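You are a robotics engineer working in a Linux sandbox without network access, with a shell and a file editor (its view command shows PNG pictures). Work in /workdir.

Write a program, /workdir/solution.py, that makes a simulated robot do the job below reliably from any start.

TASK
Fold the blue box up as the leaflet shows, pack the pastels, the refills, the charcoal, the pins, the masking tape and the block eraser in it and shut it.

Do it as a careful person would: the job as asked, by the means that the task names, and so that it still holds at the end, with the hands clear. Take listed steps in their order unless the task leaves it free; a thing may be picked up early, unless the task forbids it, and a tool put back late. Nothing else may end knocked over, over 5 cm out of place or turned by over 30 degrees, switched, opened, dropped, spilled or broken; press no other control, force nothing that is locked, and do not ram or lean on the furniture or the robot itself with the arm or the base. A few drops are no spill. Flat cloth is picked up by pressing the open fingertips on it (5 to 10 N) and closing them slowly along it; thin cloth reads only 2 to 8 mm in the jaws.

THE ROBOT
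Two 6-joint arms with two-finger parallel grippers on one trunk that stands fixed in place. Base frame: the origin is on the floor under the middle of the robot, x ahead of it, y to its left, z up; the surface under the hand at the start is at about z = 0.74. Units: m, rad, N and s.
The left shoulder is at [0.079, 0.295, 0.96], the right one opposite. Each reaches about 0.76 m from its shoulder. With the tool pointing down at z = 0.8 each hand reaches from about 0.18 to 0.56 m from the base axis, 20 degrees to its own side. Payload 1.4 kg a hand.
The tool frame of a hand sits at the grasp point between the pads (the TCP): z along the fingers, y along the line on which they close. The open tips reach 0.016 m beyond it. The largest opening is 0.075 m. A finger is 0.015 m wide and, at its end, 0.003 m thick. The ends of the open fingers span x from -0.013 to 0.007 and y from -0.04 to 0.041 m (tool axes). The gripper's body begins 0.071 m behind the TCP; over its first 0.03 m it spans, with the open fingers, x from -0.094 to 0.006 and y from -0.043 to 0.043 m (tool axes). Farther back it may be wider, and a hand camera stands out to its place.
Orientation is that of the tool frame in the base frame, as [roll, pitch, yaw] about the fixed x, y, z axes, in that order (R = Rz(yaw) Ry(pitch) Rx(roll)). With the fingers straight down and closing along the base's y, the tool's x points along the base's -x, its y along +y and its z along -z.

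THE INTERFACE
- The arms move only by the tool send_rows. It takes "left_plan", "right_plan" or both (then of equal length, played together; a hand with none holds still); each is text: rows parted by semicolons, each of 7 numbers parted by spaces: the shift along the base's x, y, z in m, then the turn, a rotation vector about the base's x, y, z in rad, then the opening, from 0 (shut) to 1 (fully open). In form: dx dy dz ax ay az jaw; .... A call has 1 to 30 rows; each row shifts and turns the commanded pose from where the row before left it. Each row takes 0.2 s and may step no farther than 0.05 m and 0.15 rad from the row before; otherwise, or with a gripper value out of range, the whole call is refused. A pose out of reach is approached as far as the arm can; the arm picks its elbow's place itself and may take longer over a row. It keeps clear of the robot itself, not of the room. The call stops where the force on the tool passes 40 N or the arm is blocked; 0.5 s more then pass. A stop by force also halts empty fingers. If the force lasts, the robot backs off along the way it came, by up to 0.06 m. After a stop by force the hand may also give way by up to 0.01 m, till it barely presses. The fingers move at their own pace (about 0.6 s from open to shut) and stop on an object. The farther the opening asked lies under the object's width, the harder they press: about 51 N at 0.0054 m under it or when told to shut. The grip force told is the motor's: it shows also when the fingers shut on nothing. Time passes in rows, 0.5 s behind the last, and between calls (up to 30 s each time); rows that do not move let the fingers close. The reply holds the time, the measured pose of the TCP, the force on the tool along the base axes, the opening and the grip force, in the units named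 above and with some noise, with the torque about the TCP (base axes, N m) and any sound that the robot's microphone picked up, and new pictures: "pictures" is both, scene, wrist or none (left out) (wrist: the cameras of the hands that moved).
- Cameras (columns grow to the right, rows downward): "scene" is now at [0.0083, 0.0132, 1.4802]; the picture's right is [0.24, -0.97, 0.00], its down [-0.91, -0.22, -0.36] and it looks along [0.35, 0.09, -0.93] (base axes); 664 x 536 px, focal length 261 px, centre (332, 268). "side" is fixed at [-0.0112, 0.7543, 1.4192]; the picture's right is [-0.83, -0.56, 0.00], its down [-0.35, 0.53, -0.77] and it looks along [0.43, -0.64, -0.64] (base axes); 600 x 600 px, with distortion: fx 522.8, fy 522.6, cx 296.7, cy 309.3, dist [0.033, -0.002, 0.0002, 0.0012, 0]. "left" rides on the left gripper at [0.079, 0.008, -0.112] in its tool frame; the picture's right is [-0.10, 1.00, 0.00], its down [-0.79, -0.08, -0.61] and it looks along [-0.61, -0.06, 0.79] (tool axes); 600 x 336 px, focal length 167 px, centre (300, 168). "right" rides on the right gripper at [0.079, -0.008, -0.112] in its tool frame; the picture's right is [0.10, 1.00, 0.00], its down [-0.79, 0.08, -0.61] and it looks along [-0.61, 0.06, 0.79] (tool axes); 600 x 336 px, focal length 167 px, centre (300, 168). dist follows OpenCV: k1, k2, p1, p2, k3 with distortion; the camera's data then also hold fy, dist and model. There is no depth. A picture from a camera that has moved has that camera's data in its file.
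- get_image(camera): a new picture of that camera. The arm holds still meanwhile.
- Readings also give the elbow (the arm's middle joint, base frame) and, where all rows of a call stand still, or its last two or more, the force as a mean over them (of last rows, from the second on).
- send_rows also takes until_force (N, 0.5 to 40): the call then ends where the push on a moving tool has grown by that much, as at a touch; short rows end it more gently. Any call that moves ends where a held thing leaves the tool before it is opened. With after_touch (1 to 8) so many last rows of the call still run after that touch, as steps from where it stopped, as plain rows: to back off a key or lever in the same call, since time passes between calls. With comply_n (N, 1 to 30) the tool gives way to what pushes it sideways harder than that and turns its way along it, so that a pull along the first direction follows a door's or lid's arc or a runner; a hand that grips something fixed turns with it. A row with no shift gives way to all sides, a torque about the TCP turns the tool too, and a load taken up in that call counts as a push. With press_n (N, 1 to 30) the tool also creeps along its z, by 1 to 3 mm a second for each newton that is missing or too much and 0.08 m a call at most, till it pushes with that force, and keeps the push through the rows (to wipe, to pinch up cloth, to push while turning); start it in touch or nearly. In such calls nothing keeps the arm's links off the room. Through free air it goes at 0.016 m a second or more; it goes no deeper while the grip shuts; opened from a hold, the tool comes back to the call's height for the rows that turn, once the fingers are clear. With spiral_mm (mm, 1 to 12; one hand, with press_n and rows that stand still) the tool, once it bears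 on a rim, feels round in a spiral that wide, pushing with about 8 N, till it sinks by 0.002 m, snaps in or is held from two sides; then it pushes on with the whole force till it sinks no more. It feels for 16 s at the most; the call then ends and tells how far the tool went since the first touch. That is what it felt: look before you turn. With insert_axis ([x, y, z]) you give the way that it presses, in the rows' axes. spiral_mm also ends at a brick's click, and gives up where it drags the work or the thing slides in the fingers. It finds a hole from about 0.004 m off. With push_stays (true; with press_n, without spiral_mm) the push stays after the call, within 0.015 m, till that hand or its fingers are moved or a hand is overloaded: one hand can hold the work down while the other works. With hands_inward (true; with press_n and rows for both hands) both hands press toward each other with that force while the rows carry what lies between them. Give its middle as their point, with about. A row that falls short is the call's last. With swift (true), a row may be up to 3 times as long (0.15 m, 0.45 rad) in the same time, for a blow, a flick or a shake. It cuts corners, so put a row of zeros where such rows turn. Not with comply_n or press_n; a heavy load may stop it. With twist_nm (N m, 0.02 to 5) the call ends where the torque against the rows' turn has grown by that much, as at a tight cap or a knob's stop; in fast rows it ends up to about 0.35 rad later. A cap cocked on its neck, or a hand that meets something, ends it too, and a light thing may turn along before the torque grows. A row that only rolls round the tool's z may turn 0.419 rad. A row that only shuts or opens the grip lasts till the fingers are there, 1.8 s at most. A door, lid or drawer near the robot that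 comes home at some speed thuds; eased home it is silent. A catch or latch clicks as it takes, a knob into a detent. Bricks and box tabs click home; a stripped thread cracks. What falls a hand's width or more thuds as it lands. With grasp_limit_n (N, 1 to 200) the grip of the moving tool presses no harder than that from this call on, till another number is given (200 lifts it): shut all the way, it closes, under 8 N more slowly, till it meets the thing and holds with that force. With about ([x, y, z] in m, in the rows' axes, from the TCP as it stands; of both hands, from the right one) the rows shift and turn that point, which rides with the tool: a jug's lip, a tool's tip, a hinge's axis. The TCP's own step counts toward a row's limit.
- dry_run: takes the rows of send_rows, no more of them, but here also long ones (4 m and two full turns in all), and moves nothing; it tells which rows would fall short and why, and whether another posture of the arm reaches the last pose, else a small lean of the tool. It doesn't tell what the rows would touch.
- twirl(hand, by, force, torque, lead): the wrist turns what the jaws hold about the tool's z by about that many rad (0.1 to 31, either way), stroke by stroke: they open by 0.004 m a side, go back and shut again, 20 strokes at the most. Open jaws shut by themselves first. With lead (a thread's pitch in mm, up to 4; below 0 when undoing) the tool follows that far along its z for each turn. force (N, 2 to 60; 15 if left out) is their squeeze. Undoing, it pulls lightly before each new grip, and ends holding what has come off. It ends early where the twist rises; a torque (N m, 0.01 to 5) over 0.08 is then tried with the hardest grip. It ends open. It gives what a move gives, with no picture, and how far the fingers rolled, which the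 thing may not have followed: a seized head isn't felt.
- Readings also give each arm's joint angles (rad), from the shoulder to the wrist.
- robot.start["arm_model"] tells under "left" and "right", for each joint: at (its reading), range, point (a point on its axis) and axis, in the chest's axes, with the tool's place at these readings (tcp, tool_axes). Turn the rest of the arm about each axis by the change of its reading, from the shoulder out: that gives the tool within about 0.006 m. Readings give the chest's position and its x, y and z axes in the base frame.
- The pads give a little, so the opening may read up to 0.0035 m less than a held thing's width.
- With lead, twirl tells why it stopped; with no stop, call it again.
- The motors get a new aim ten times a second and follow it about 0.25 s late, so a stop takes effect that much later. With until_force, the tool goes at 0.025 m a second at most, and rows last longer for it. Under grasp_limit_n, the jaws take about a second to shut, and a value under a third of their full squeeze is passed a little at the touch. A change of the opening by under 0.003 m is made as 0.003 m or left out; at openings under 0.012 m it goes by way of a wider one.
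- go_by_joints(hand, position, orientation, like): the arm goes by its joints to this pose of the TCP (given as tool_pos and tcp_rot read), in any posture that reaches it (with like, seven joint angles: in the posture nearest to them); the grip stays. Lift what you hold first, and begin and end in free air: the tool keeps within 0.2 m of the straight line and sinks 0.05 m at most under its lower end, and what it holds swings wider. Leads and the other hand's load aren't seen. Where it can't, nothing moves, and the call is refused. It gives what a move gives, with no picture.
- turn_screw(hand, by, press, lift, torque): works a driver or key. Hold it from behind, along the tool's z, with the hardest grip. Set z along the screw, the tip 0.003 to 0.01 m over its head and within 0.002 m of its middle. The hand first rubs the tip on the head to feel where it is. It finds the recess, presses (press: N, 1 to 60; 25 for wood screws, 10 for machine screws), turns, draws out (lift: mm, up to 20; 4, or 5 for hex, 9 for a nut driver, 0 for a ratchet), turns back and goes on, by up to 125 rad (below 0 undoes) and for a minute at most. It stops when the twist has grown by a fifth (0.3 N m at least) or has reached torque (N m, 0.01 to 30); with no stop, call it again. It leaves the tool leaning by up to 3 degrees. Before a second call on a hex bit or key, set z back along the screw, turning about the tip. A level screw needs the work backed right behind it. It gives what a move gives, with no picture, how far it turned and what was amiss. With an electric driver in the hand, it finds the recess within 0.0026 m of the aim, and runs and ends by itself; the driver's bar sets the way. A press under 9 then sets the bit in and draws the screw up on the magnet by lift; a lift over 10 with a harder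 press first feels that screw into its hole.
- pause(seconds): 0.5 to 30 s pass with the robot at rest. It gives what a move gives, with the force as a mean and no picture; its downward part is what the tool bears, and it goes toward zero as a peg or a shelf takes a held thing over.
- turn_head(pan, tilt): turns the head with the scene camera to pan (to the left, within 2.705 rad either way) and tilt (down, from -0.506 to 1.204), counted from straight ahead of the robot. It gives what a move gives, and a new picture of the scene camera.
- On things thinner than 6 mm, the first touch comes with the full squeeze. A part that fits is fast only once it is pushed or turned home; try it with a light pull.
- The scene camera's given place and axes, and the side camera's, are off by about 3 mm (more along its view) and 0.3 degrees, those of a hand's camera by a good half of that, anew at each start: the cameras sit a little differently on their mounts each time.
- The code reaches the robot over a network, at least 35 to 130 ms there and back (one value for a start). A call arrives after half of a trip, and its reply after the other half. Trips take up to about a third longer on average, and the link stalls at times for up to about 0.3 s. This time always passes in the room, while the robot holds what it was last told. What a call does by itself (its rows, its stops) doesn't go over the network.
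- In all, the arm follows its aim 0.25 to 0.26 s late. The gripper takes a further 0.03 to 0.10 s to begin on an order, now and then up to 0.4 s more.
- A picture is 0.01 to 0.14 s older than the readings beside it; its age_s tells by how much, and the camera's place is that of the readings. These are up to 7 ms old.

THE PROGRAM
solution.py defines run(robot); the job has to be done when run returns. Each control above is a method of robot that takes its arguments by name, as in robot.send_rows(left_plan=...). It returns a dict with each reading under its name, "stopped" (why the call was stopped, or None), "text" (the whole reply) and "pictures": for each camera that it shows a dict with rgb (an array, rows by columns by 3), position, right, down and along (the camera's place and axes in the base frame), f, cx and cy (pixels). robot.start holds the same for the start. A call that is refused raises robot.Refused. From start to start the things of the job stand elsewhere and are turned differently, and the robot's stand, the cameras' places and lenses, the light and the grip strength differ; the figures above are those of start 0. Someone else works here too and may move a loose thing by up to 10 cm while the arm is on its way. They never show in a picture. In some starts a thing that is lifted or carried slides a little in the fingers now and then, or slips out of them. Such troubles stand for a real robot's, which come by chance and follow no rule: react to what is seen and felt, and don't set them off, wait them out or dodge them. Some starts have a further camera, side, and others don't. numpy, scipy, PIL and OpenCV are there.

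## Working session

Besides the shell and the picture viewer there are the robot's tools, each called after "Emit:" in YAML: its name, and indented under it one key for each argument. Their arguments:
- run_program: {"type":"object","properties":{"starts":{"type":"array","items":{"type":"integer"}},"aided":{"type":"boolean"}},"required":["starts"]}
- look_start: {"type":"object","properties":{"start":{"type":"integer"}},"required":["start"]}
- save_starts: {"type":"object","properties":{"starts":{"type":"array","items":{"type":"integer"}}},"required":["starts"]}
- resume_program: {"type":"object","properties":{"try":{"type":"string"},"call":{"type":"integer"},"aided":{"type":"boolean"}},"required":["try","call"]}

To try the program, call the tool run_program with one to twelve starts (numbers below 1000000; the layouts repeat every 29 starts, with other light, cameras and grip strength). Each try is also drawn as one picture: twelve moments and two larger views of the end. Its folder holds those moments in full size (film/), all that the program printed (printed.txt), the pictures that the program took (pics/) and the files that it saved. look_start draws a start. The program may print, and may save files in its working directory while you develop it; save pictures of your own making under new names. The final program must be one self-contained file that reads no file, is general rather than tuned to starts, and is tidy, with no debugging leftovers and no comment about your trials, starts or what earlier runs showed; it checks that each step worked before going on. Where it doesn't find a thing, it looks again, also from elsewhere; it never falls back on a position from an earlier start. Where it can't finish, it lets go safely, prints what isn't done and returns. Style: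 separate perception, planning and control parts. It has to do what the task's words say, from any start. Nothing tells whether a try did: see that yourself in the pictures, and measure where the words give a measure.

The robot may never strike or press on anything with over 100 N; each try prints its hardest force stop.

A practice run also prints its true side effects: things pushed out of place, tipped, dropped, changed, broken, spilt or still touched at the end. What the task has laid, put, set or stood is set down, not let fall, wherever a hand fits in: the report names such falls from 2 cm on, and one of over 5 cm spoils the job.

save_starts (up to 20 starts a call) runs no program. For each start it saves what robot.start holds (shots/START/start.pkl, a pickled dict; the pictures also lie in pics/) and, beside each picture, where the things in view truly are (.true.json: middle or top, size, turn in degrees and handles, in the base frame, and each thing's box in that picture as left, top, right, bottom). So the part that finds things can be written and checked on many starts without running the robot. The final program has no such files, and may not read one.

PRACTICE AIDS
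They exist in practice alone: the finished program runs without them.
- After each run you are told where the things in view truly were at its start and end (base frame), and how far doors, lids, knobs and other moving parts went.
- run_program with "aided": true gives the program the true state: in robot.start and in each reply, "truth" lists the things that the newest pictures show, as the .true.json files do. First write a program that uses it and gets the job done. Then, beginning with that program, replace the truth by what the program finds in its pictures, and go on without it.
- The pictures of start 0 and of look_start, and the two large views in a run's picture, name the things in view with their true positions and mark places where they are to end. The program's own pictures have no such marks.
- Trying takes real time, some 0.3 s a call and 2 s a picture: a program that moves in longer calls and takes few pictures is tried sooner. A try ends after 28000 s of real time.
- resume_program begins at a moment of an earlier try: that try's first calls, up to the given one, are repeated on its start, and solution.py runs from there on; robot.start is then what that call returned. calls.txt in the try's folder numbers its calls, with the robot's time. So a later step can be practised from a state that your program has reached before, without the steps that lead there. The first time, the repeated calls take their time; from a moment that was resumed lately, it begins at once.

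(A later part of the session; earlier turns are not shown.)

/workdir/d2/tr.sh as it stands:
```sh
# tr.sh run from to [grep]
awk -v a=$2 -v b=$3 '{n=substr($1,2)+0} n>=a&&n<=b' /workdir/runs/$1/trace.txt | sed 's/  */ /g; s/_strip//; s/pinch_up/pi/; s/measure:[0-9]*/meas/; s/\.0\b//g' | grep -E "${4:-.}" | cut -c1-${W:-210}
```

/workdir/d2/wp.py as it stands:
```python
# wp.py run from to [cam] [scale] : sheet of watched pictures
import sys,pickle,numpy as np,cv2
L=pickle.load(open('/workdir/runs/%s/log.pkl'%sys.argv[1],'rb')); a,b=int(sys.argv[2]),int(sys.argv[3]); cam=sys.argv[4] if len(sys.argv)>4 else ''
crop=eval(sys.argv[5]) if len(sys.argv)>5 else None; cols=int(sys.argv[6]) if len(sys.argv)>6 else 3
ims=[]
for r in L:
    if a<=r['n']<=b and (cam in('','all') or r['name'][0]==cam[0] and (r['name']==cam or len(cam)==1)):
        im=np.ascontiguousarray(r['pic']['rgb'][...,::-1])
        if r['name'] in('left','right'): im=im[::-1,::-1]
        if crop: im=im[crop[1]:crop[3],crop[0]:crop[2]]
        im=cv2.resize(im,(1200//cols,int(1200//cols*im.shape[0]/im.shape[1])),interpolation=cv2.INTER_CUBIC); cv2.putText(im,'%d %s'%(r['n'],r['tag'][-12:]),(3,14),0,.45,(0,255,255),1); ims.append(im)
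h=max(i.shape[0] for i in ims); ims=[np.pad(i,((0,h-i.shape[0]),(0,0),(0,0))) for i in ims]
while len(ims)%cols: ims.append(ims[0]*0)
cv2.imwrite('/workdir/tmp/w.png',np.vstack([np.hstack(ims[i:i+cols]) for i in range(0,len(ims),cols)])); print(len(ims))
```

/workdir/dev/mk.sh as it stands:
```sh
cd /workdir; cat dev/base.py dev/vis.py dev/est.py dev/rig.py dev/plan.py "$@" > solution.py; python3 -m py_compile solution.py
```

```bash
cd /workdir; W=260 bash d2/tr.sh 107_start116 242 330; W=200 bash d2/tr.sh 106_start116 242 263; sed -n '243,262p' runs/106_start116/calls.txt | cut -c1-150
```

```text
#242 STEP 6 x
#242 EarTurn far front ear room 20 hand=right cost=0 first=0 peak=146 hold 0,150 
#245 see prepare:2517 l 174/184 box 375,8,5 (err -3.1,-0.6,-0.4) !nbe=-2/-8 
#247 touch prepare:2517 l -0.2 -> -0.1 mount [-0.7 1.1 1.5] F 14
#250 see turn_ear:2576 r 166/192 box 374,8,5 (err -3.8,-1.1,-0.4) !nbe=-2/-8 
#253 turn_ear:2577 |r 71,-109,28.9 121,-109,28.2 g50 G0 F-8,-6,1 |l 8,160,1.4 8,145,1.3 g15.3 G0 F-2,-0,16 |box 378,9,742 y5 t0 top=7 inn=3 far=83 ffe=-4 fbe=-4
#256 turn_ear:2577 |r 75,-112,27.7 125,-112,27.6 g50 G0 F8,6,-2 |box 378,9,742 y5 t0 
#259 turn_ear:2578 |r 95,-113,28.8 98,-113,28.8 g2.4 G50 F4,3,0 |l 8,160,1.4 8,145,1.3 g15.3 G0 F-2,-0,16 |box 378,9,742 y5 t0 ffe=-0
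#262 turn_ear:2579 |r 64,-116,27.7 71,-119,27.5 g7.1 G51 F7,2,2 |l 10,165,1.8 10,150,1.5 g15 G0 F2,2,17 |box 360,17,741 y-3 t0 fro=2 ffe=2
#265 turn_ear:2579 |r 29,-110,26.5 38,-123,26.4 g15 G52 F5,-0,0 |l 15,173,2.4 15,159,1.4 g14.6 G0 F5,3,19 |box 340,32,742 y-14 t0 fro=3 nbe=-8 far=62 ffe=4
#268 turn_ear:2579 |r 9,-68,38.6 8,-71,38.5 g3.4 G42 F-11,-7,16 |l 22,181,3 22,167,1.5 g14.6 G0 F4,6,22 |box 331,46,741 y-21 t0 fro=1 top=9 far=50 ffe=82
#271 turn_ear:2579 |r 20,-55,36.7 17,-58,37 g4.1 G46 F0,0,21 |l 22,181,3 22,166,1.5 g14.6 G0 F3,6,21 |box 331,46,743 y-21 t1 bac=-4 lid=3 far=52 ffe=113
#274 turn_ear:2579 |r 23,-52,35.4 19,-55,35.9 g5.1 G51 F-2,-1,20 |l 22,181,3 22,166,1.5 g14.6 G0 F3,5,21 |box 331,46,743 y-21 t1 bac=-5 ffe=120
#277 turn_ear:2580 |r 11,-64,37.5 10,-66,37.6 g2.4 G38 F-11,-5,16 |l 22,180,2.9 21,166,1.4 g14.6 G0 F2,7,22 |box 331,45,741 y-21 t0 bac=-0 lid=0 ffe=90
#280 turn_ear:2580 |r 22,-74,37.1 22,-77,36.9 g3.7 G43 F-9,-6,15 |l 17,176,2.6 17,161,1.4 g15 G0 F3,5,20 |box 340,36,741 y-15 t0 far=54 ffe=74
#283 turn_ear:2581 |r 53,-60,68.7 53,-82,67.2 g21.8 G0 F0,-1,-3 |l 17,176,2.7 17,161,1.6 g14.6 G0 F3,6,21 |box 340,36,741 y-15 t0 far=67 ffe=68 fbe=-3
#288 see meas r 100/135 box 341,24,-13 (err 3.1,-7.8,2) !top=0/9 !inn=13/3 !far=85/67 ffe=70/68 s0.88
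#291 see meas r+l 268/274 box 335,31,-15 (err -3.4,-0.8,-0.2) !top=0/9 !inn=14/3 ffe=68/68 s1.00
#291 => @242 turn_ear ('far front ear', 146) box 335,31,-15 (err -3.4,-0.8,-0.2) !top=0/9 !inn=14/3 ffe=68/68
#242 see meas r 147/168 box 373,8,4 (err -4.9,-0.6,-0.6) !top=0/7 !inn=14/3 nfe=81/80 !nbe=-2/-8 s1.00
#242 => @222 turn_ear ('near front ear', 146) box 373,8,4 (err -4.9,-0.6,-0.6) !top=0/7 !inn=14/3 nfe=81/80 !nbe=-2/-8
#242 STEP 6 turn in the far front ear
#242 EarTurn far front ear room 20 hand=right cost=0 first=0 peak=146 hold 0,150 
#245 see prepare:2516 l 171/180 box 375,9,5 (err -3,-0.3,-0.5) !nbe=-2/-8 
#247 touch prepare:2516 l -0.3 -> -0.1 mount [-0.7 1.1 1.5] F 13
#250 see turn_ear:2575 r 165/191 box 374,8,5 (err -4,-1.2,-0.2) !nbe=-2/-8 
#255 STOP turn_ear:2578 stopped in row 26 (right hand): the held thing left the tool; the commanded pose is now the measured
#263 see meas r 35/161 box 374,8,5 (err 65,-26.2,30.8) !top=0/10 !inn=12/3 !far=84/29 ffe=87/27 s0.00
243 503.1 s send_rows
244 506.3 s send_rows
245 506.3 s get_image
246 508.0 s send_rows
247 509.4 s send_rows
248 510.6 s send_rows
249 514.2 s send_rows
250 514.2 s get_image
251 515.6 s send_rows
252 516.5 s send_rows
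253 517.5 s send_rows
254 519.2 s send_rows
255 525.6 s send_rows
256 530.2 s send_rows
257 532.8 s send_rows
258 534.4 s send_rows
259 538.2 s send_rows
260 540.4 s send_rows
261 544.5 s send_rows
262 548.7 s send_rows
```

```bash
cd /workdir; python3 d2/wp.py 107_start116 256 266 r "(100,0,500,336)" 2; sed -n '/^class Panel/,/^CREASES/p' src/b_models.py
```

```text
4
class Panel:
    """A piece of the blank, in the box frame with the blank flat."""
    parent: str
    hinge: tuple        # a point on its crease
    outward: float      # heading from the crease to the opposite edge
    outline: list

    @property
    def across(self):
        return np.r_[direction(self.outward), 0]

    @property
    def axis(self):
        return np.cross(self.across, Z)

    @property
    def depth(self):
        """From the hinge point straight across to the opposite edge."""
        corners = np.array(self.outline) - self.hinge
        along, across = corners @ self.axis[:2], corners @ self.across[:2]
        return np.interp(0, *np.transpose(sorted(zip(along[across > 1], across[across > 1]))))

    @property
    def width(self):
        return np.ptp(np.array(self.outline) @ self.axis[:2])


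def blank_panels():
    def mirrored(half):
        return half + [(-u, v) for u, v in half[::-1]]

    panels = {
        "floor": Panel("", (0, 0), 0, mirrored([(96.4, -74.1), (96.4, 74.1)])),
        "front": Panel("floor", (0, -74.1), -90, mirrored([(97.8, -121.2), (97.8, -74.1)])),
        "top": Panel("front", (0, -121.2), -90, mirrored([(93.6, -127.9), (93.6, -121.2)])),
        "inner": Panel("top", (0, -127.9), -90, mirrored([
            (36, -172.6), (37.5, -175.4), (68.5, -175.4), (70, -172.6), (90.5, -172.6),
            (93.6, -127.9)])),
        "back": Panel("floor", (0, 74.1), 90, mirrored([(96.4, 74.1), (96.4, 122)])),
        "lid": Panel("back", (0, 121.2), 90, mirrored([(92.5, 121.2), (92.5, 259.2)])),
        "flap": Panel("lid", (0, 259.2), 90, mirrored([(87, 259.2), (75, 297.5)]))}
    for side, sign, outward in (("near", -1, 180), ("far", 1, 0)):
        for name, parent, hinge, way, outline in (
                (side, "floor", (96.4, 0), outward,
                 [(96.4, -71.5), (143.4, -71.5), (143.4, 71.5), (96.4, 71.5)]),
                (side + " front ear", side, (120, -70.8), -90,
                 [(99.6, -130), (131, -130), (141.5, -110.5), (141.5, -70.8), (99.6, -70.8)]),
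                (side + " back ear", side, (120, 70.5), 90,
                 [(99.6, 70.5), (141.5, 70.5), (141.5, 105), (131, 125), (99.6, 125)]),
                (side + " wing", "lid", (92, 203), outward,
                 [(92, 127), (98.5, 128), (105, 132), (112, 139), (121, 151.5), (131, 169),
                  (131, 237), (92, 252)])):
            panels[name] = Panel(parent, (sign * hinge[0], hinge[1]), way,
                                 [(sign * u, v) for u, v in outline][::sign])
    return panels


PANELS = blank_panels()
CREASES = [name for name in PANELS if name != "floor"]
```

View /workdir/tmp/w.png

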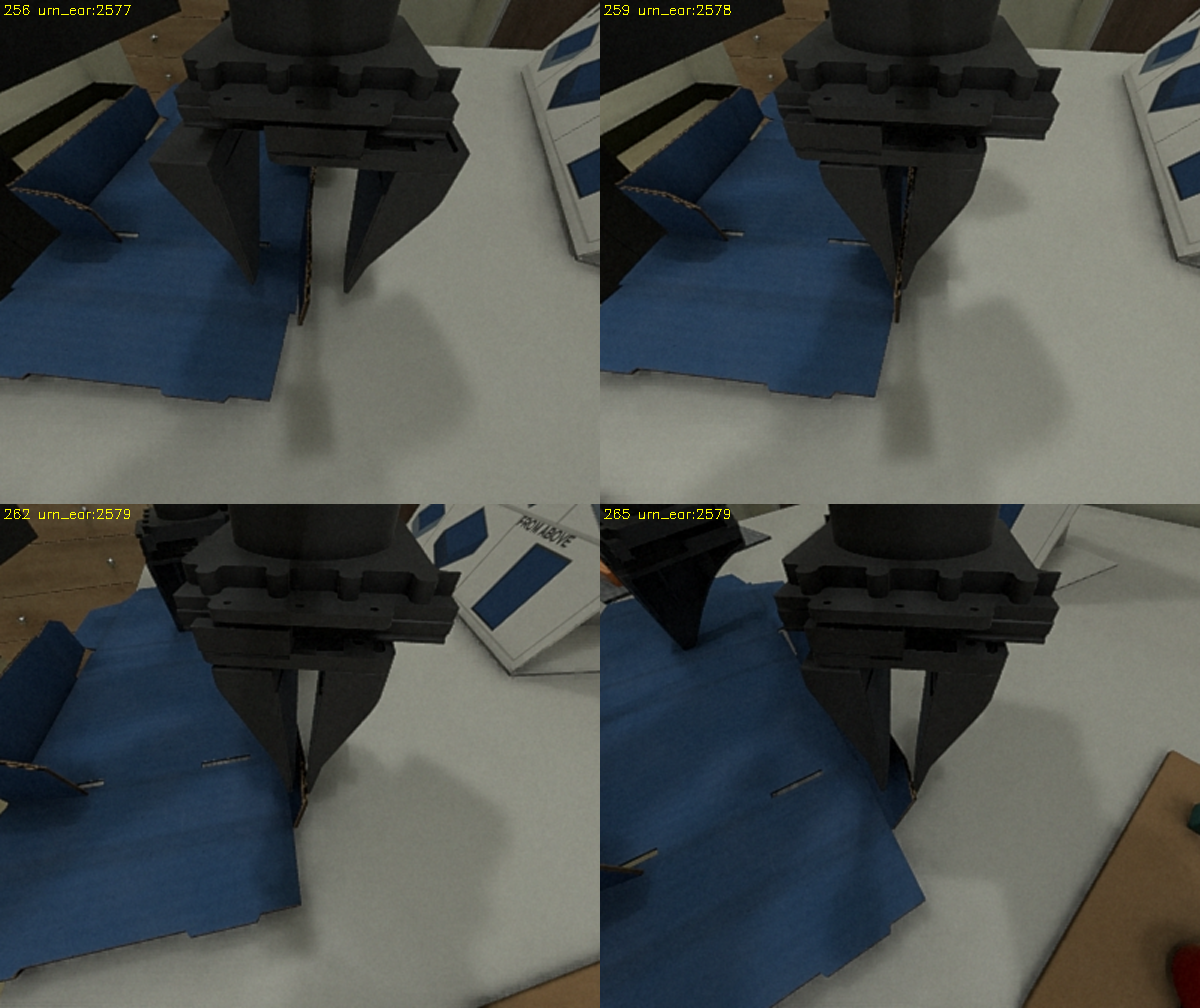

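```bash
cd /workdir; grep -h -B0 "Pinch inner" runs/10[26]_*/trace.txt | awk '{print ($1 ~ /#([0-9]|[0-9][0-9]|1[0-7][0-9])$/ ? "pre":"?"), $0}' | sed 's/cost=[0-9]* //; s/Pinch inner//' | cut -c1-110 | sort -k2.2n | awk '{printf "%s | ", $0; if (NR%2==0) print ""}' | sed 's/  */ /g' | head -40; ls -d src_bak*; grep -n -i "inner" src_bak*/k_job.py | grep -i "#\|\"\"\"" | head; grep -h "=> .*pinch_up ('inner'" runs/10[26]_*/trace.txt | sed 's/.*) //' | tr '\n' ';'
```

```text
? #184 room 20 hand=right offset=15 sense=-1 roll=37 | ? #189 room 20 hand=right offset=15 sense=-1 roll=44 | 
? #195 room 20 hand=right offset=15 sense=-1 roll=44 | ? #200 room 20 hand=right offset=15 sense=-1 roll=44 -> 375,-15,0 by WallGrip | 
? #203 room 20 hand=right offset=15 sense=-1 roll=44 | ? #208 room 20 hand=right offset=15 sense=-1 roll=44 | 
? #209 room 20 hand=right offset=15 sense=-1 roll=44 | ? #230 room 20 hand=right offset=15 sense=-1 roll=44 | 
? #246 room 20 hand=right offset=15 sense=-1 roll=37 | ? #246 room 20 hand=right offset=15 sense=-1 roll=44 | 
? #258 room 20 hand=right offset=15 sense=-1 roll=44 | ? #259 room 20 hand=right offset=15 sense=-1 roll=37 | 
? #273 room 20 hand=right offset=15 sense=-1 roll=44 | ? #278 room 20 hand=left offset=15 sense=-1 roll=44 -> 335,45,-8 by WallGrip | 
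? #288 room 20 hand=left offset=15 sense=-1 roll=44 | ? #313 room 20 hand=right offset=15 sense=-1 roll=44 | 
? #331 room 20 hand=right offset=15 sense=-1 roll=44 | ? #351 room 20 hand=right offset=0 sense=-1 roll=44 | 
? #361 room 20 hand=right offset=15 sense=-1 roll=44 | ? #376 room 20 hand=right offset=15 sense=-1 roll=44 | 
? -- | ? -- | 
? -- | ? -- | 
? -- | ? -- | 
? -- | ? -- | 
? -- | ? -- | 
? -- | ? -- | 
? -- | ? -- | 
? -- | ? -- | 
? -- | ? -- | 
? -- | ? -- | 
? -- | ? -- | 
? -- | ? -- | 
? -- | ? -- | 
? -- | ? -- | 
? -- | ? -- | 
? -- | ? -- | 
? -- | ? -- | 
? -- | ? -- | 
? -- | ? -- | 
? -- | ? -- | 
pre #103 room 20 hand=right offset=15 sense=-1 roll=44 | pre #105 room 20 hand=right offset=15 sense=-1 roll=44 | 
pre #105 room 20 hand=right offset=15 sense=-1 roll=44 | pre #108 room 20 hand=right offset=15 sense=-1 roll=44 | 
pre #110 room 20 hand=right offset=15 sense=-1 roll=44 | pre #113 room 20 hand=right offset=15 sense=-1 roll=44 | 
pre #116 room 20 hand=right offset=15 sense=-1 roll=44 | pre #121 room 20 hand=right offset=15 sense=-1 roll=44 | 
pre #124 room 20 hand=right offset=15 sense=-1 roll=44 | pre #127 room 20 hand=right offset=15 sense=-1 roll=44 | 
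pre #128 room 20 hand=right offset=15 sense=-1 roll=44 | pre #140 room 20 hand=right offset=15 sense=-1 roll=44 | 
pre #143 room 20 hand=right offset=15 sense=-1 roll=44 | pre #147 room 20 hand=right offset=15 sense=-1 roll=37 | 
pre #159 room 20 hand=right offset=15 sense=-1 roll=37 | pre #172 room 20 hand=right offset=15 sense=-1 roll=37 | 
pre #176 room 20 hand=right offset=15 sense=-1 roll=44 | pre #80 room 20 hand=right offset=15 sense=-1 roll=44 | 
pre #84 room 20 hand=right offset=15 sense=-1 roll=44 | pre #91 room 20 hand=right offset=15 sense=-1 roll=44 | 
src_bak_080
src_bak_093
inn=13/8 !nfe=-0/-6;inn=20/14 !nfe=-0/-6;inn=16/18;inn=18/21;inn=20/13 !nfe=-0/-9;inn=18/22;inn=20/13;inn=21/22;inn=21/12 !nfe=-0/-9;inn=19/21;inn=20/12 !nfe=0/-9;inn=20/21;inn=18/14 !nfe=-1/-7;inn=17/20;inn=23/26;inn=16/13;inn=28/24;inn=17/11 !nfe=-0/-6;inn=29/21 !nfe=-1/-6;inn=18/14 !nfe=-1/-7;inn=21/23;inn=10/6 !nfe=-1/-7;inn=19/13 !nfe=-1/-7;inn=21/23 !ffe=85/78;inn=15/13 !nfe=-1/-6;inn=23/22;!top=0/7 inn=18/3 !nfe=-1/-7;!top=0/8 inn=20/14;inn=23/25;inn=20/13 !nfe=-0/-8 !ffe=0/-6;inn=19/21;inn=23/27;!top=18/30 inn=23/36;inn=15/14 !nfe=-0/-6;inn=26/25 !nfe=-0/-6;inn=17/12 !ffe=-0/-5;inn=29/24;inn=15/13;inn=27/25;
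```

```bash
cd /workdir; wc -l src/*; cat d2/mk.sh; ls runs | tail -20
```

```text
   111 src/a_geometry.py
   279 src/b_models.py
   582 src/c_perception.py
    99 src/d_items.py
   912 src/e_planning.py
   188 src/f_control.py
   279 src/g_workcell.py
   321 src/h_skills.py
   172 src/k_job.py
  2943 total
# mk.sh ["python settings"] : development build;  mk.sh final : the program itself
cd /workdir; python3 - "$1" <<'P'
import glob,sys
s='\n\n\n'.join(open(f).read().strip('\n') for f in sorted(glob.glob('src/[a-z]_*.py')))+'\n'
if sys.argv[1]!='final': s+=open('d2/hooks.py').read()+sys.argv[1]+'\n'
open('solution.py','w').write(s); compile(s,'solution.py','exec')
P
102_start108
102_start109
102_start110
102_start111
102_start112
102_start129
102_start130
102_start133
103_start112
104_start112
105_start112
106_start113
106_start114
106_start115
106_start116
106_start117
106_start118
106_start119
106_start120
107_start116
```

```bash
cd /workdir; cat src/k_job.py
```

```text
# ======================================================================================
# The job
# ======================================================================================

def attempt(cell, ranges, skill, *arguments):
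    """Try a skill; then, with the hands off, see how the creases that it moves have come to rest."""
    ran_through = True
    try:
        skill(cell, *arguments)
        cell.unhold()
    except Trouble as trouble:
        ran_through = False
        cell.let_go()
        if isinstance(trouble, Lost):
            cell.find_box(ranges)
    try:
        cell.measure(ranges)
    except Trouble:
        cell.let_go()
    return ran_through


def lift_panel(cell, name, enough=14):
    for _ in range(12):
        if cell.box.angles[name] >= enough:
            return True
        attempt(cell, {name: (0, 48, 8)}, pinch_up, name)
    return cell.box.angles[name] >= 0.75 * enough


def raise_panel(cell, name, peak, seconds, enough):
    """Bend a panel so far that it springs back no farther than to the angle that is enough."""
    for _ in range(7):
        if cell.box.angles[name] >= enough:
            return True
        if not lift_panel(cell, name):
            return False
        attempt(cell, {name: (0, 0.62 * peak, 9)}, sweep_over, name, peak, seconds)
        if cell.box.angles[name] > enough - 8:
            peak = min(peak + 5, 166)
    return cell.box.angles[name] >= enough - 6


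def check_panel(cell, name, *fold):
    attempt(cell, {name: (50, 100, 10)}, lambda cell: None)
    return raise_panel(cell, name, *fold)


def fold_ear(cell, name, peak, wanted, enough):
    for _ in range(5):
        attempt(cell, {name: (-10, 110, 10)}, turn_ear, name, peak)
        angle = cell.box.angles[name]
        if angle >= enough:
            return True
        if angle > wanted - 25:
            peak = min(peak + (wanted - angle) / 0.6, 170)
    return angle >= enough - 4


def lock_front_wall(cell):
    """Its two tabs click as they go home."""
    ranges = dict(zip(STRIP, [(0, 90, 15), (9, 99, 30), (8, 98, 18)]))
    for _ in range(6):
        if not is_upright(cell.box.angles):
            if not is_raised(strip_angles(cell)):
                lift_panel(cell, "inner", 17)
            if not attempt(cell, ranges, crack_strip):
                continue
        attempt(cell, ranges, tuck_strip)
        if cell.rig.clicks >= 2 or is_upright(cell.box.angles):
            cell.belief.expect_angles(dict(zip(STRIP, (89.5, 87, 92))), 1)
            attempt(cell, {"front": (30, 90, 15)}, press_home, *WALL_TOP)
            if cell.rig.clicks >= 2 and is_upright(cell.box.angles):
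                return True
    return is_upright(cell.box.angles)


def pack(cell, item):
    """Put an item in its slot.  One that lies in the box, but askew, is taken up again a few times."""
    sightings = []
    for _ in range(12):
        try:
            if item not in cell.packed and not cell.find_items(item):
                continue
            spot = cell.spots[item]
            if is_inside(spot) and (is_stowed(item, spot, cell.packed) or sum(map(is_inside, sightings)) >= 3):
                return True
            sure = any(max(offset(item, spot, earlier)) < 8 for earlier in sightings)
            sightings.append(spot)
            stow(cell, item, sure)
        except Trouble as trouble:
            cell.let_go()
            cell.note(item, None)
            if isinstance(trouble, Lost):
                cell.find_box()
    return False


def check_contents(cell):
    """Look the packed box over, and set right what is missing or in the way of the lid."""
    for _ in range(3):
        for item in cell.look_inside():
            cell.note(item, None)
        amiss = [item for item in ITEMS if item not in cell.packed or not is_clear(item, cell.packed[item])]
        if not amiss:
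            break
        if not all(pack(cell, item) for item in amiss):
            return False
    return True


def raise_back_wall(cell):
    for _ in range(8):
        attempt(cell, {"back": (0, 60, 6)}, lift_lid if cell.box.angles["back"] < 10 else push_lid_up)
        if cell.box.angles["back"] >= 33:
            return True
    return False


def shut_box(cell):
    """The lid stays down only with its flap tucked in."""
    for _ in range(5):
        attempt(cell, {"back": (30, 90, 15), "lid": (0, 96, 12)}, close_lid)
        if cell.box.angles["back"] + cell.box.angles["lid"] > 160:
            cell.belief.expect_angles({"back": 87.5, "lid": 90}, 1)
            home = [attempt(cell, {"lid": (54, 96, 6)}, press_home, *press) for press in (LID_EDGE, WALL_TOP)]
            if cell.box.angles["lid"] > 78:
                return home[0]
    return False


SIDE_FOLD = 154, 5, 81      # degrees to bend, seconds to hold, and degrees to keep
WING_FOLD = 152, 5, 85      # a wing that leans outward would land on the side wall
FLAP_FOLD = 136, 0, 56
WALL_TOP = -69, 24          # where along v to press, and how hard
LID_EDGE = -52, 10
STEPS = [
    *((f"raise the {side} side wall", raise_panel, side, *SIDE_FOLD) for side in SIDES),
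    *((f"check the {side} side wall", check_panel, side, *SIDE_FOLD) for side in SIDES),
    ("lift the inner wall", lift_panel, "inner", 17),
    *((f"turn in the {side} front ear", fold_ear, f"{side} front ear", 146, 84, 74) for side in SIDES),
    *((f"turn in the {side} back ear", fold_ear, f"{side} back ear", 157, 91, 87) for side in SIDES),
    ("lock the front wall", lock_front_wall),
    ("fold the lid flap", raise_panel, "flap", *FLAP_FOLD),
    *((f"fold the {side} lid wing", raise_panel, f"{side} wing", *WING_FOLD) for side in SIDES),
    *((f"pack the {item.name}", pack, item) for item in ITEMS),
    *((f"check the {side} lid wing", check_panel, f"{side} wing", *WING_FOLD) for side in SIDES),
    ("check the contents", check_contents),
    ("raise the back wall", raise_back_wall),
    ("shut the lid", shut_box)]


def carry_out(cell, step, *arguments):
    for _ in range(3):
        try:
            return step(cell, *arguments)
        except Trouble:
            cell.let_go()
    return False


def run(robot):
    cell, left = Workcell(robot), list(STEPS)
    try:
        cell.get_ready()
        while left and carry_out(cell, *left[0][1:]):
            del left[0]
        cell.park(*HANDS)
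    except (Trouble, Unfinished) as reason:
        print("Stopped:", reason)
        cell.let_go()
    print("Not done: " + "; ".join(step[0] for step in left) if left else "The box is packed and shut.")
```

```bash
cd /workdir; cat src/h_skills.py
```

```text
# ======================================================================================
# Skills
# ======================================================================================

def drag(cell, grip, goal):
    """Draw the flat blank over the table, in short strokes, since the fingers slip on it."""
    cell.travel({hand: above.on(cell.box) for hand, above in zip(HANDS, grip.pair(HOVER))})
    cell.look("left")
    for hand, pressing in zip(HANDS, grip.pair()):
        cell.place(hand, pressing.shifted(z=7))
        cell.touch(hand, pressing)
    for _ in range(8):
        far = length(goal.corners() - cell.box.corners()).max()
        if far < 10:
            break
        aim, paths = cell.box.toward(goal, min(1.3, 75 / far)), {}
        cell.go_both([grip.pair(10)], dwell=1)
        cell.go_both([grip.pair(), grip.pair(press=6)], step=4)
        for hand, pressing in zip(HANDS, grip.pair(press=6)):
            start, end = pressing.on(cell.box), pressing.on(aim)
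            way = apply(end.pose, TIP) - apply(start.pose, TIP)
            force = start.force + 3.5 * way / max(length(way), 1)
            paths[hand] = [pressing.on(cell.box.toward(aim, share))._replace(force=force)
                           for share in (0.02, 0.5, 1)] + [end, end.shifted(z=12)]
        cell.rig.move(paths, step=12)
        reached = cell.box.toward(aim, 0.66)
        cell.belief.expect_place((reached.x, reached.y, reached.yaw), 8)
        cell.go_both([grip.pair(HOVER)], dwell=1)
        cell.look("left", reaches=(24, 14, 7, 3))
    cell.go_both([grip.pair(HOVER + 20)])


def slide(cell, grip, goal):
    """Move the box over the table by one of its walls."""
    hand = grip.hand
    cell.approach(hand, grip.pose(HOVER, 48))
    cell.place(hand, grip.pose(gap=48))
    if cell.shut(hand, grip.pose(), 25) > 14:
        raise Trouble("the wall is not between the fingers")
    path = [grip.pose().shifted(z=3).on(cell.box.toward(goal, share)) for share in np.linspace(0, 1, 6)]
    cell.rig.move({hand: path + [grip.pose().on(goal)]}, step=14, turn=0.05, dwell=1)
    cell.belief.expect_place((goal.x, goal.y, goal.yaw), 5)
    cell.release(hand, grip.pose(gap=40), grip.pose(HOVER + 15, 40))
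    cell.look(hand)


def prepare(cell, ways, shapes=(), spots=(), press=23):
    """Choose a way, slide the box if there is no room for any, and hold it down."""
    least = 75 if cell.packed else -60 if cell.box.angles["front"] > 10 else -np.inf
    spots = [spot for spot in spots if spot[1] > least]
    for moves in range(4):
        plan = cell.planner.arrange(ways, shapes, spots, press, moves)
        if not plan.grip:
            break
        (drag if isinstance(plan.grip, Drag) else slide)(cell, plan.grip, plan.box)
    if plan.room < 0:
        raise Trouble("the arms have no room for it")
    if plan.hold:
        cell.hold_down(OTHER[plan.way.hand], plan.hold)
    return plan.way


def shapes_with(cell, *changes):
    return [cell.box.angles] + [cell.box.folded(change).angles for change in changes]


def pinch_up(cell, name):
    way = prepare(cell, pinches(name, cell.box.angles))
    hand = way.hand
    cell.approach(hand, way.above())
    cell.place(hand, way.lowered(16), way.lowered(9))
    cell.touch(hand, way.lowered(CARD))
    cell.go(hand, way.lowered(CARD, way.PRESS), step=4)
    gap = cell.shut(hand, way.shut(), 15)
    inset = way.inset(cell.tool(hand), gap)
    cell.go(hand, *way.rolling(inset, gap), turn=0.14)
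    cell.go(hand, *way.leaving(inset, gap, cell.rig.arms[hand].gap), sudden=True, grasp_limit_n=200)
    cell.belief.expect_angles({name: 15}, 8)


def sweep_over(cell, name, peak, seconds):
    if name in SIDES:
        spots = lattice((0, -40, 40), (50, -50, 0, 100, -100, 150))
    elif name == "flap":
        spots = lattice((0, -35, 35), (150, 100, 180))
    else:
        spots = lattice((0, -40, 40), (140, 100, 240, 50))
    way = prepare(cell, sweeps(name, cell.box.angles[name], peak),
                  shapes_with(cell, {name: 90}, {name: peak}), spots)
    hand = way.hand
    cell.approach(hand, way.above())
    cell.place(hand, way.beside(14, 3))
    cell.go(hand, way.beside(8, 0), way.at_angle(way.angle), dwell=1)
    extra = 0
    for angles in way.stages():
        cell.go(hand, *(way.urged(angle, extra) for angle in angles), dwell=1)
        if "wing" in name and angles[-1] < 100:     # pushed so far from where it is held, the box gives way
            cell.belief.expect_angles({name: 80}, 10)
            cell.look(hand, 6, ranges={name: (30, 120, 10)})
            cell.go(hand, way.urged(angles[-1], extra), dwell=1)
        for _ in range(3):      # a finger that lags would slide down to the crease
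            lag = way.lag(cell.tool(hand), angles[-1])
            if lag > 4:
                extra = min(extra + 0.3 * lag, 7)
                cell.go(hand, way.urged(angles[-1], extra), dwell=1)
    if seconds:
        cell.go(hand, way.urged(peak, extra), dwell=5 * seconds - 4)
    cell.go(hand, *way.leaving())
    cell.belief.expect_angles({name: 0.57 * peak}, 8)


def turn_ear(cell, name, peak):
    side, end = np.sign(PANELS[name].hinge)
    spots = lattice((0, -50 * side, 50 * side), (40, 100, 150, 200) if end < 0 else (-40, -100, 170, 220))
    way = prepare(cell, ear_turns(name, cell.box.angles, peak),
                  shapes_with(cell, *({name: angle} for angle in (45, 90, 120, peak))), spots, 20)
    hand = way.hand
    cell.approach(hand, way.around(HOVER))
    cell.place(hand, way.around())
    cell.shut(hand, way.pose(way.first, 0), 40)
    cell.go(hand, *way.turning(way.first, peak), dwell=20)
    cell.go(hand, *way.turning(peak, 90))
    cell.release(hand, way.pose(90, 22), way.pose(90, 22, HOVER))
    cell.belief.expect_angles({name: 0.57 * peak}, 8)


STRIP_HOLDS = np.r_[lattice((0, -40, 40), (35, 50, 62)), [(0, 82), (0, 100)]]


def strip_angles(cell):
    return tuple(cell.box.angles[name] for name in STRIP)


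def crack_strip(cell):
    way = prepare(cell, cracks(strip_angles(cell)), shapes_with(cell), STRIP_HOLDS)
    hand, approach, over = way.hand, way.approach(), (16, 8, 104)
    cell.approach(hand, approach[0])
    cell.place(hand, approach[1])
    cell.go(hand, *approach[2:], step=12, dwell=1)
    if not 0.7 < cell.shut(hand, way.along(way.taken, way.HELD), 200) < 6:
        raise Trouble("the inner wall is not between the fingers")
    cell.go(hand, *way.bending(way.taken, over, way.HELD, 250), dwell=5)
    cell.go(hand, *way.bending(over, way.FLATTENED, way.HELD + 2, -100))
    cell.go(hand, *way.regripping(), step=14)
    for lap in (-9, -6.5, -4):
        cell.go(hand, way.along(way.UPRIGHT, lap, 12, -60), sudden=True, dwell=2)
        short = way.beyond(cell.tool(hand)) - lap
        if abs(short) > 1:
            cell.go(hand, way.along(way.UPRIGHT, lap - short, 12, -60), dwell=1)
        cell.shut(hand, way.along(way.UPRIGHT, lap, 0, 0), 200)
        cell.go(hand, *way.bending(way.UPRIGHT, way.LEANING, lap, 380), dwell=1)
        if way.bend(cell.tool(hand)) > 20:
            break
        cell.go(hand, *way.bending(way.LEANING, way.UPRIGHT, lap, 0))
    else:
        raise Trouble("the wall top does not bend")
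    cell.go(hand, *way.bending(way.LEANING, (45, 75, 0), lap, 300),
            *way.bending((45, 75, 0), (16, 112, 0), lap, 250), dwell=15)
    cell.go(hand, *way.bending((16, 112, 0), (76, 48, 0), lap, 30))
    cell.release(hand, *(way.along((60, 55, 0), beyond, 25).opened(37) for beyond in (lap, 55)))
    cell.belief.expect_angles(dict(zip(STRIP, (42, 50, 25))), 5)


def tuck_strip(cell):
    shapes = shapes_with(cell, *(dict(zip(STRIP, (90, angle, angle))) for angle in (45, 90)))
    way = prepare(cell, tucks(), shapes, STRIP_HOLDS, 18)
    hand = way.hand
    if is_upright(cell.box.angles):
        cell.approach(hand, way.clamp(86).opened(37))
        cell.place(hand, way.clamp(14).opened(37))
    else:
        cell.rig.clicks = 0
        cell.approach(hand, way.start().shifted(0, -10, 50))
        cell.place(hand, way.start())
        cell.go(hand, *way.raising(), step=12)
        cell.go(hand, *way.rolling(), step=12, dwell=2)
    for ease in (1, 0.3, 1.7):      # eased, the fingers slide down and draw the tabs into their slots
        gap = cell.shut(hand, way.clamp(18), 200)
        if gap > 12.5:
            raise Trouble("the inner wall does not come home")
        eased = way.clamp(10, 18).opened(gap - ease)
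        cell.go(hand, eased.shifted(z=10), eased.shifted(z=14), sudden=True, dwell=3)
        cell.sink(hand, eased)
        if cell.rig.clicks >= 2:
            break
        cell.release(hand, way.clamp(18), way.clamp(18))
    cell.release(hand, way.clamp(18).opened(37), way.clamp(86).opened(37))


def press_home(cell, v, force):
    """Press on the top of the box, which has to go down to the height of its walls."""
    way = prepare(cell, presses(v))
    cell.approach(way.hand, way.pose(HOVER + 25))
    cell.place(way.hand, way.pose(68))
    cell.sink(way.hand, way.pose(50, 6))
    cell.sink(way.hand, way.pose(press=force))
    height = apply(cell.tool(way.hand), TIP)[2]
    cell.go(way.hand, way.pose(68), way.pose(HOVER + 25), step=20)
    if height > 58:
        raise Trouble("something is in the way")


def hold_front_wall(cell, way, moment=0):
    cell.approach("right", way.holding(HOVER + 12, 35))
    cell.place("right", way.holding(gap=35))
    if not 4 < cell.shut("right", way.holding(), 200) < 14:
        raise Trouble("the front wall is not between the fingers")
    cell.hold("right", way.holding(force=(0, -8), moment=moment))


def lift_lid(cell):
    way = prepare(cell, lid_ways(LidLift, cell.box.angles, (25, 15, 35)))
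    hold_front_wall(cell, way, 500)
    cell.approach("left", way.pose(way.back, 75, 30))
    cell.place("left", way.pose(way.back, gap=30))
    cell.shut("left", way.pose(way.back), 25)
    cell.go("left", *(way.pose(back, lift=1.3) for back in np.linspace(way.back, 50, 8)[1:]), dwell=3)
    cell.go("left", *map(way.pose, (41, 32, 24)))
    cell.release("left", way.pose(24, gap=30), way.pose(24, 65, 30))
    cell.belief.expect_angles({"back": 14, "flap": way.flap - 3}, 8)


def push_lid_up(cell):
    way = prepare(cell, lid_ways(LidPush, cell.box.angles, (25, 15, 35)))
    hold_front_wall(cell, way, 300)
    cell.approach("left", way.keys()[0])
    cell.place("left", way.pose(way.back, 40))
    cell.go("left", *(way.pose(back, push=1.3) for back in np.linspace(way.back, 94, 10)), dwell=15)
    cell.go("left", *map(way.pose, (80, 65, 50)), way.pose(48, 34), way.keys()[-1])
    cell.belief.expect_angles({"back": 39}, 8)


def close_lid(cell):
    way = prepare(cell, lid_ways(LidClose, cell.box.angles, (0, 10)))
    hold_front_wall(cell, way)
    cell.approach("left", way.start())
    cell.place("left", way.spanning(way.back, way.lid, out=12))
    cell.holds.clear()
    cell.go_both(way.raising(), step=15)
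    cell.go_both(way.handing_over(), dwell=1)
    cell.go_both(way.lowering(), step=10, dwell=1)
    cell.place("right", *way.withdrawing())
    cell.belief.expect_angles({"back": 88, "lid": way.AJAR, "flap": way.flap}, 4)
    cell.look("right", 6, ranges={"lid": (36, 84, 8)})
    if cell.box.angles["lid"] < way.AJAR - 16:
        raise Trouble("the lid has met something")
    way = replace(way, flap=cell.box.angles["flap"])
    cell.go_both([way.ready()], dwell=1)
    for hand in HANDS:
        cell.rig.settle(hand)
    cell.go_both(way.tucking(), step=8, dwell=1)
    cell.go_both(way.pressing(), step=10, dwell=1)
    cell.go_both([(way.spanning(90, 90).shifted(0, 15, 30).opened(OPEN), way.pointing((-110, 90)))])
    cell.belief.expect_angles({"back": 89, "lid": 91, "flap": 88}, 5)


def come_over(cell, item, sure):
    """Bring a hand right over an item.  Returns the way to stow it, with the grasp where the item lies."""
    for _ in range(3):
        ways = cell.planner.stows(item, cell.spots)
        if not ways:
            raise Trouble(f"no hand gets at the {item.name}")
        way, planned = prepare(cell, ways), cell.spots[item]
        cell.park(OTHER[way.hand])
        cell.travel({way.hand: replace(way.grasp, spot=planned).above().on(cell.box)})
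        if not cell.see_item(cell.view(way.hand), item, planned) and not sure:
            break
        if max(offset(item, cell.spots[item], planned)) < 15:
            return replace(way, grasp=replace(way.grasp, spot=cell.spots[item]))
    raise Trouble(f"no sign of the {item.name}")


def fetch(cell, item, grasp, sure):
    """Take an item up.  Returns the gap of the fingers on it."""
    hand, around = grasp.hand, grasp.pose(grasp.spare)
    cell.place(hand, around.shifted(z=HOVER - 20), around.shifted(z=20))
    if item in cell.loose and not sure:
        seen = locate_item(cell.view(hand), item, cell.ground, cell.loose[item])
        if seen is not None and (abs(invert(cell.loose[item]) @ seen)[:2, 3] > (16, grasp.spare / 2 + 2)).any():
            raise Trouble(f"the {item.name} is no longer between the fingers")
    cell.go(hand, around, step=8, dwell=1)
    if apply(cell.tool(hand), TIP)[2] > apply(around.pose, TIP)[2] + 5:
        raise Trouble("a finger has landed on something")
    cell.go(hand, grasp.pose(4), dwell=1)
    cell.go(hand, grasp.pose(4).opened(0), sudden=True, dwell=5, grasp_limit_n=15)
    gap = cell.rig.arms[hand].gap
    if not item.size[2] - 5 < gap < grasp.width + 6:
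        raise Trouble(f"the fingers have no proper hold of the {item.name}")
    cell.go(hand, grasp.pose(4).opened(0).shifted(z=HOVER), step=18, carrying=True)
    return gap


def set_down(cell, hand, waypoint, gap):
    """Lower what the fingers hold at this gap, and let go of it."""
    held = waypoint.opened(0)
    cell.place(hand, held.shifted(z=HOVER - 15), held.shifted(z=24), step=18, carrying=True)
    if cell.rig.arms[hand].gap < gap - 6:
        raise Slipped("the fingers are empty")
    cell.go(hand, held, step=6, dwell=2)
    cell.release(hand, waypoint)
    cell.go(hand, waypoint.shifted(z=25), waypoint.shifted(z=HOVER - 12), waypoint.shifted(z=HOVER).opened(OPEN),
            step=18, dwell=2)


def stow(cell, item, sure):
    """Sure: its spot has been seen twice, so glare in the hand's camera is no reason to stop."""
    way = come_over(cell, item, sure)
    hand, arm = way.hand, cell.rig.arms[way.hand]
    if item in cell.packed and is_stowed(item, cell.packed[item], cell.packed):
        return
    gap = fetch(cell, item, way.grasp, sure)
    try:
        cell.approach(hand, way.pose(HOVER).opened(0), carrying=True)
        set_down(cell, hand, way.pose(), gap)
    except Trouble:
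        if arm.opening == 0 and arm.gap > gap - 6:
            cell.travel({hand: way.grasp.pose(7).shifted(z=HOVER).opened(0).on(cell.box)})
            set_down(cell, hand, way.grasp.pose(7), gap)
        raise
    if not cell.see_item(cell.look(hand), item, item.home):
        raise Trouble(f"no sign of the {item.name}")
```

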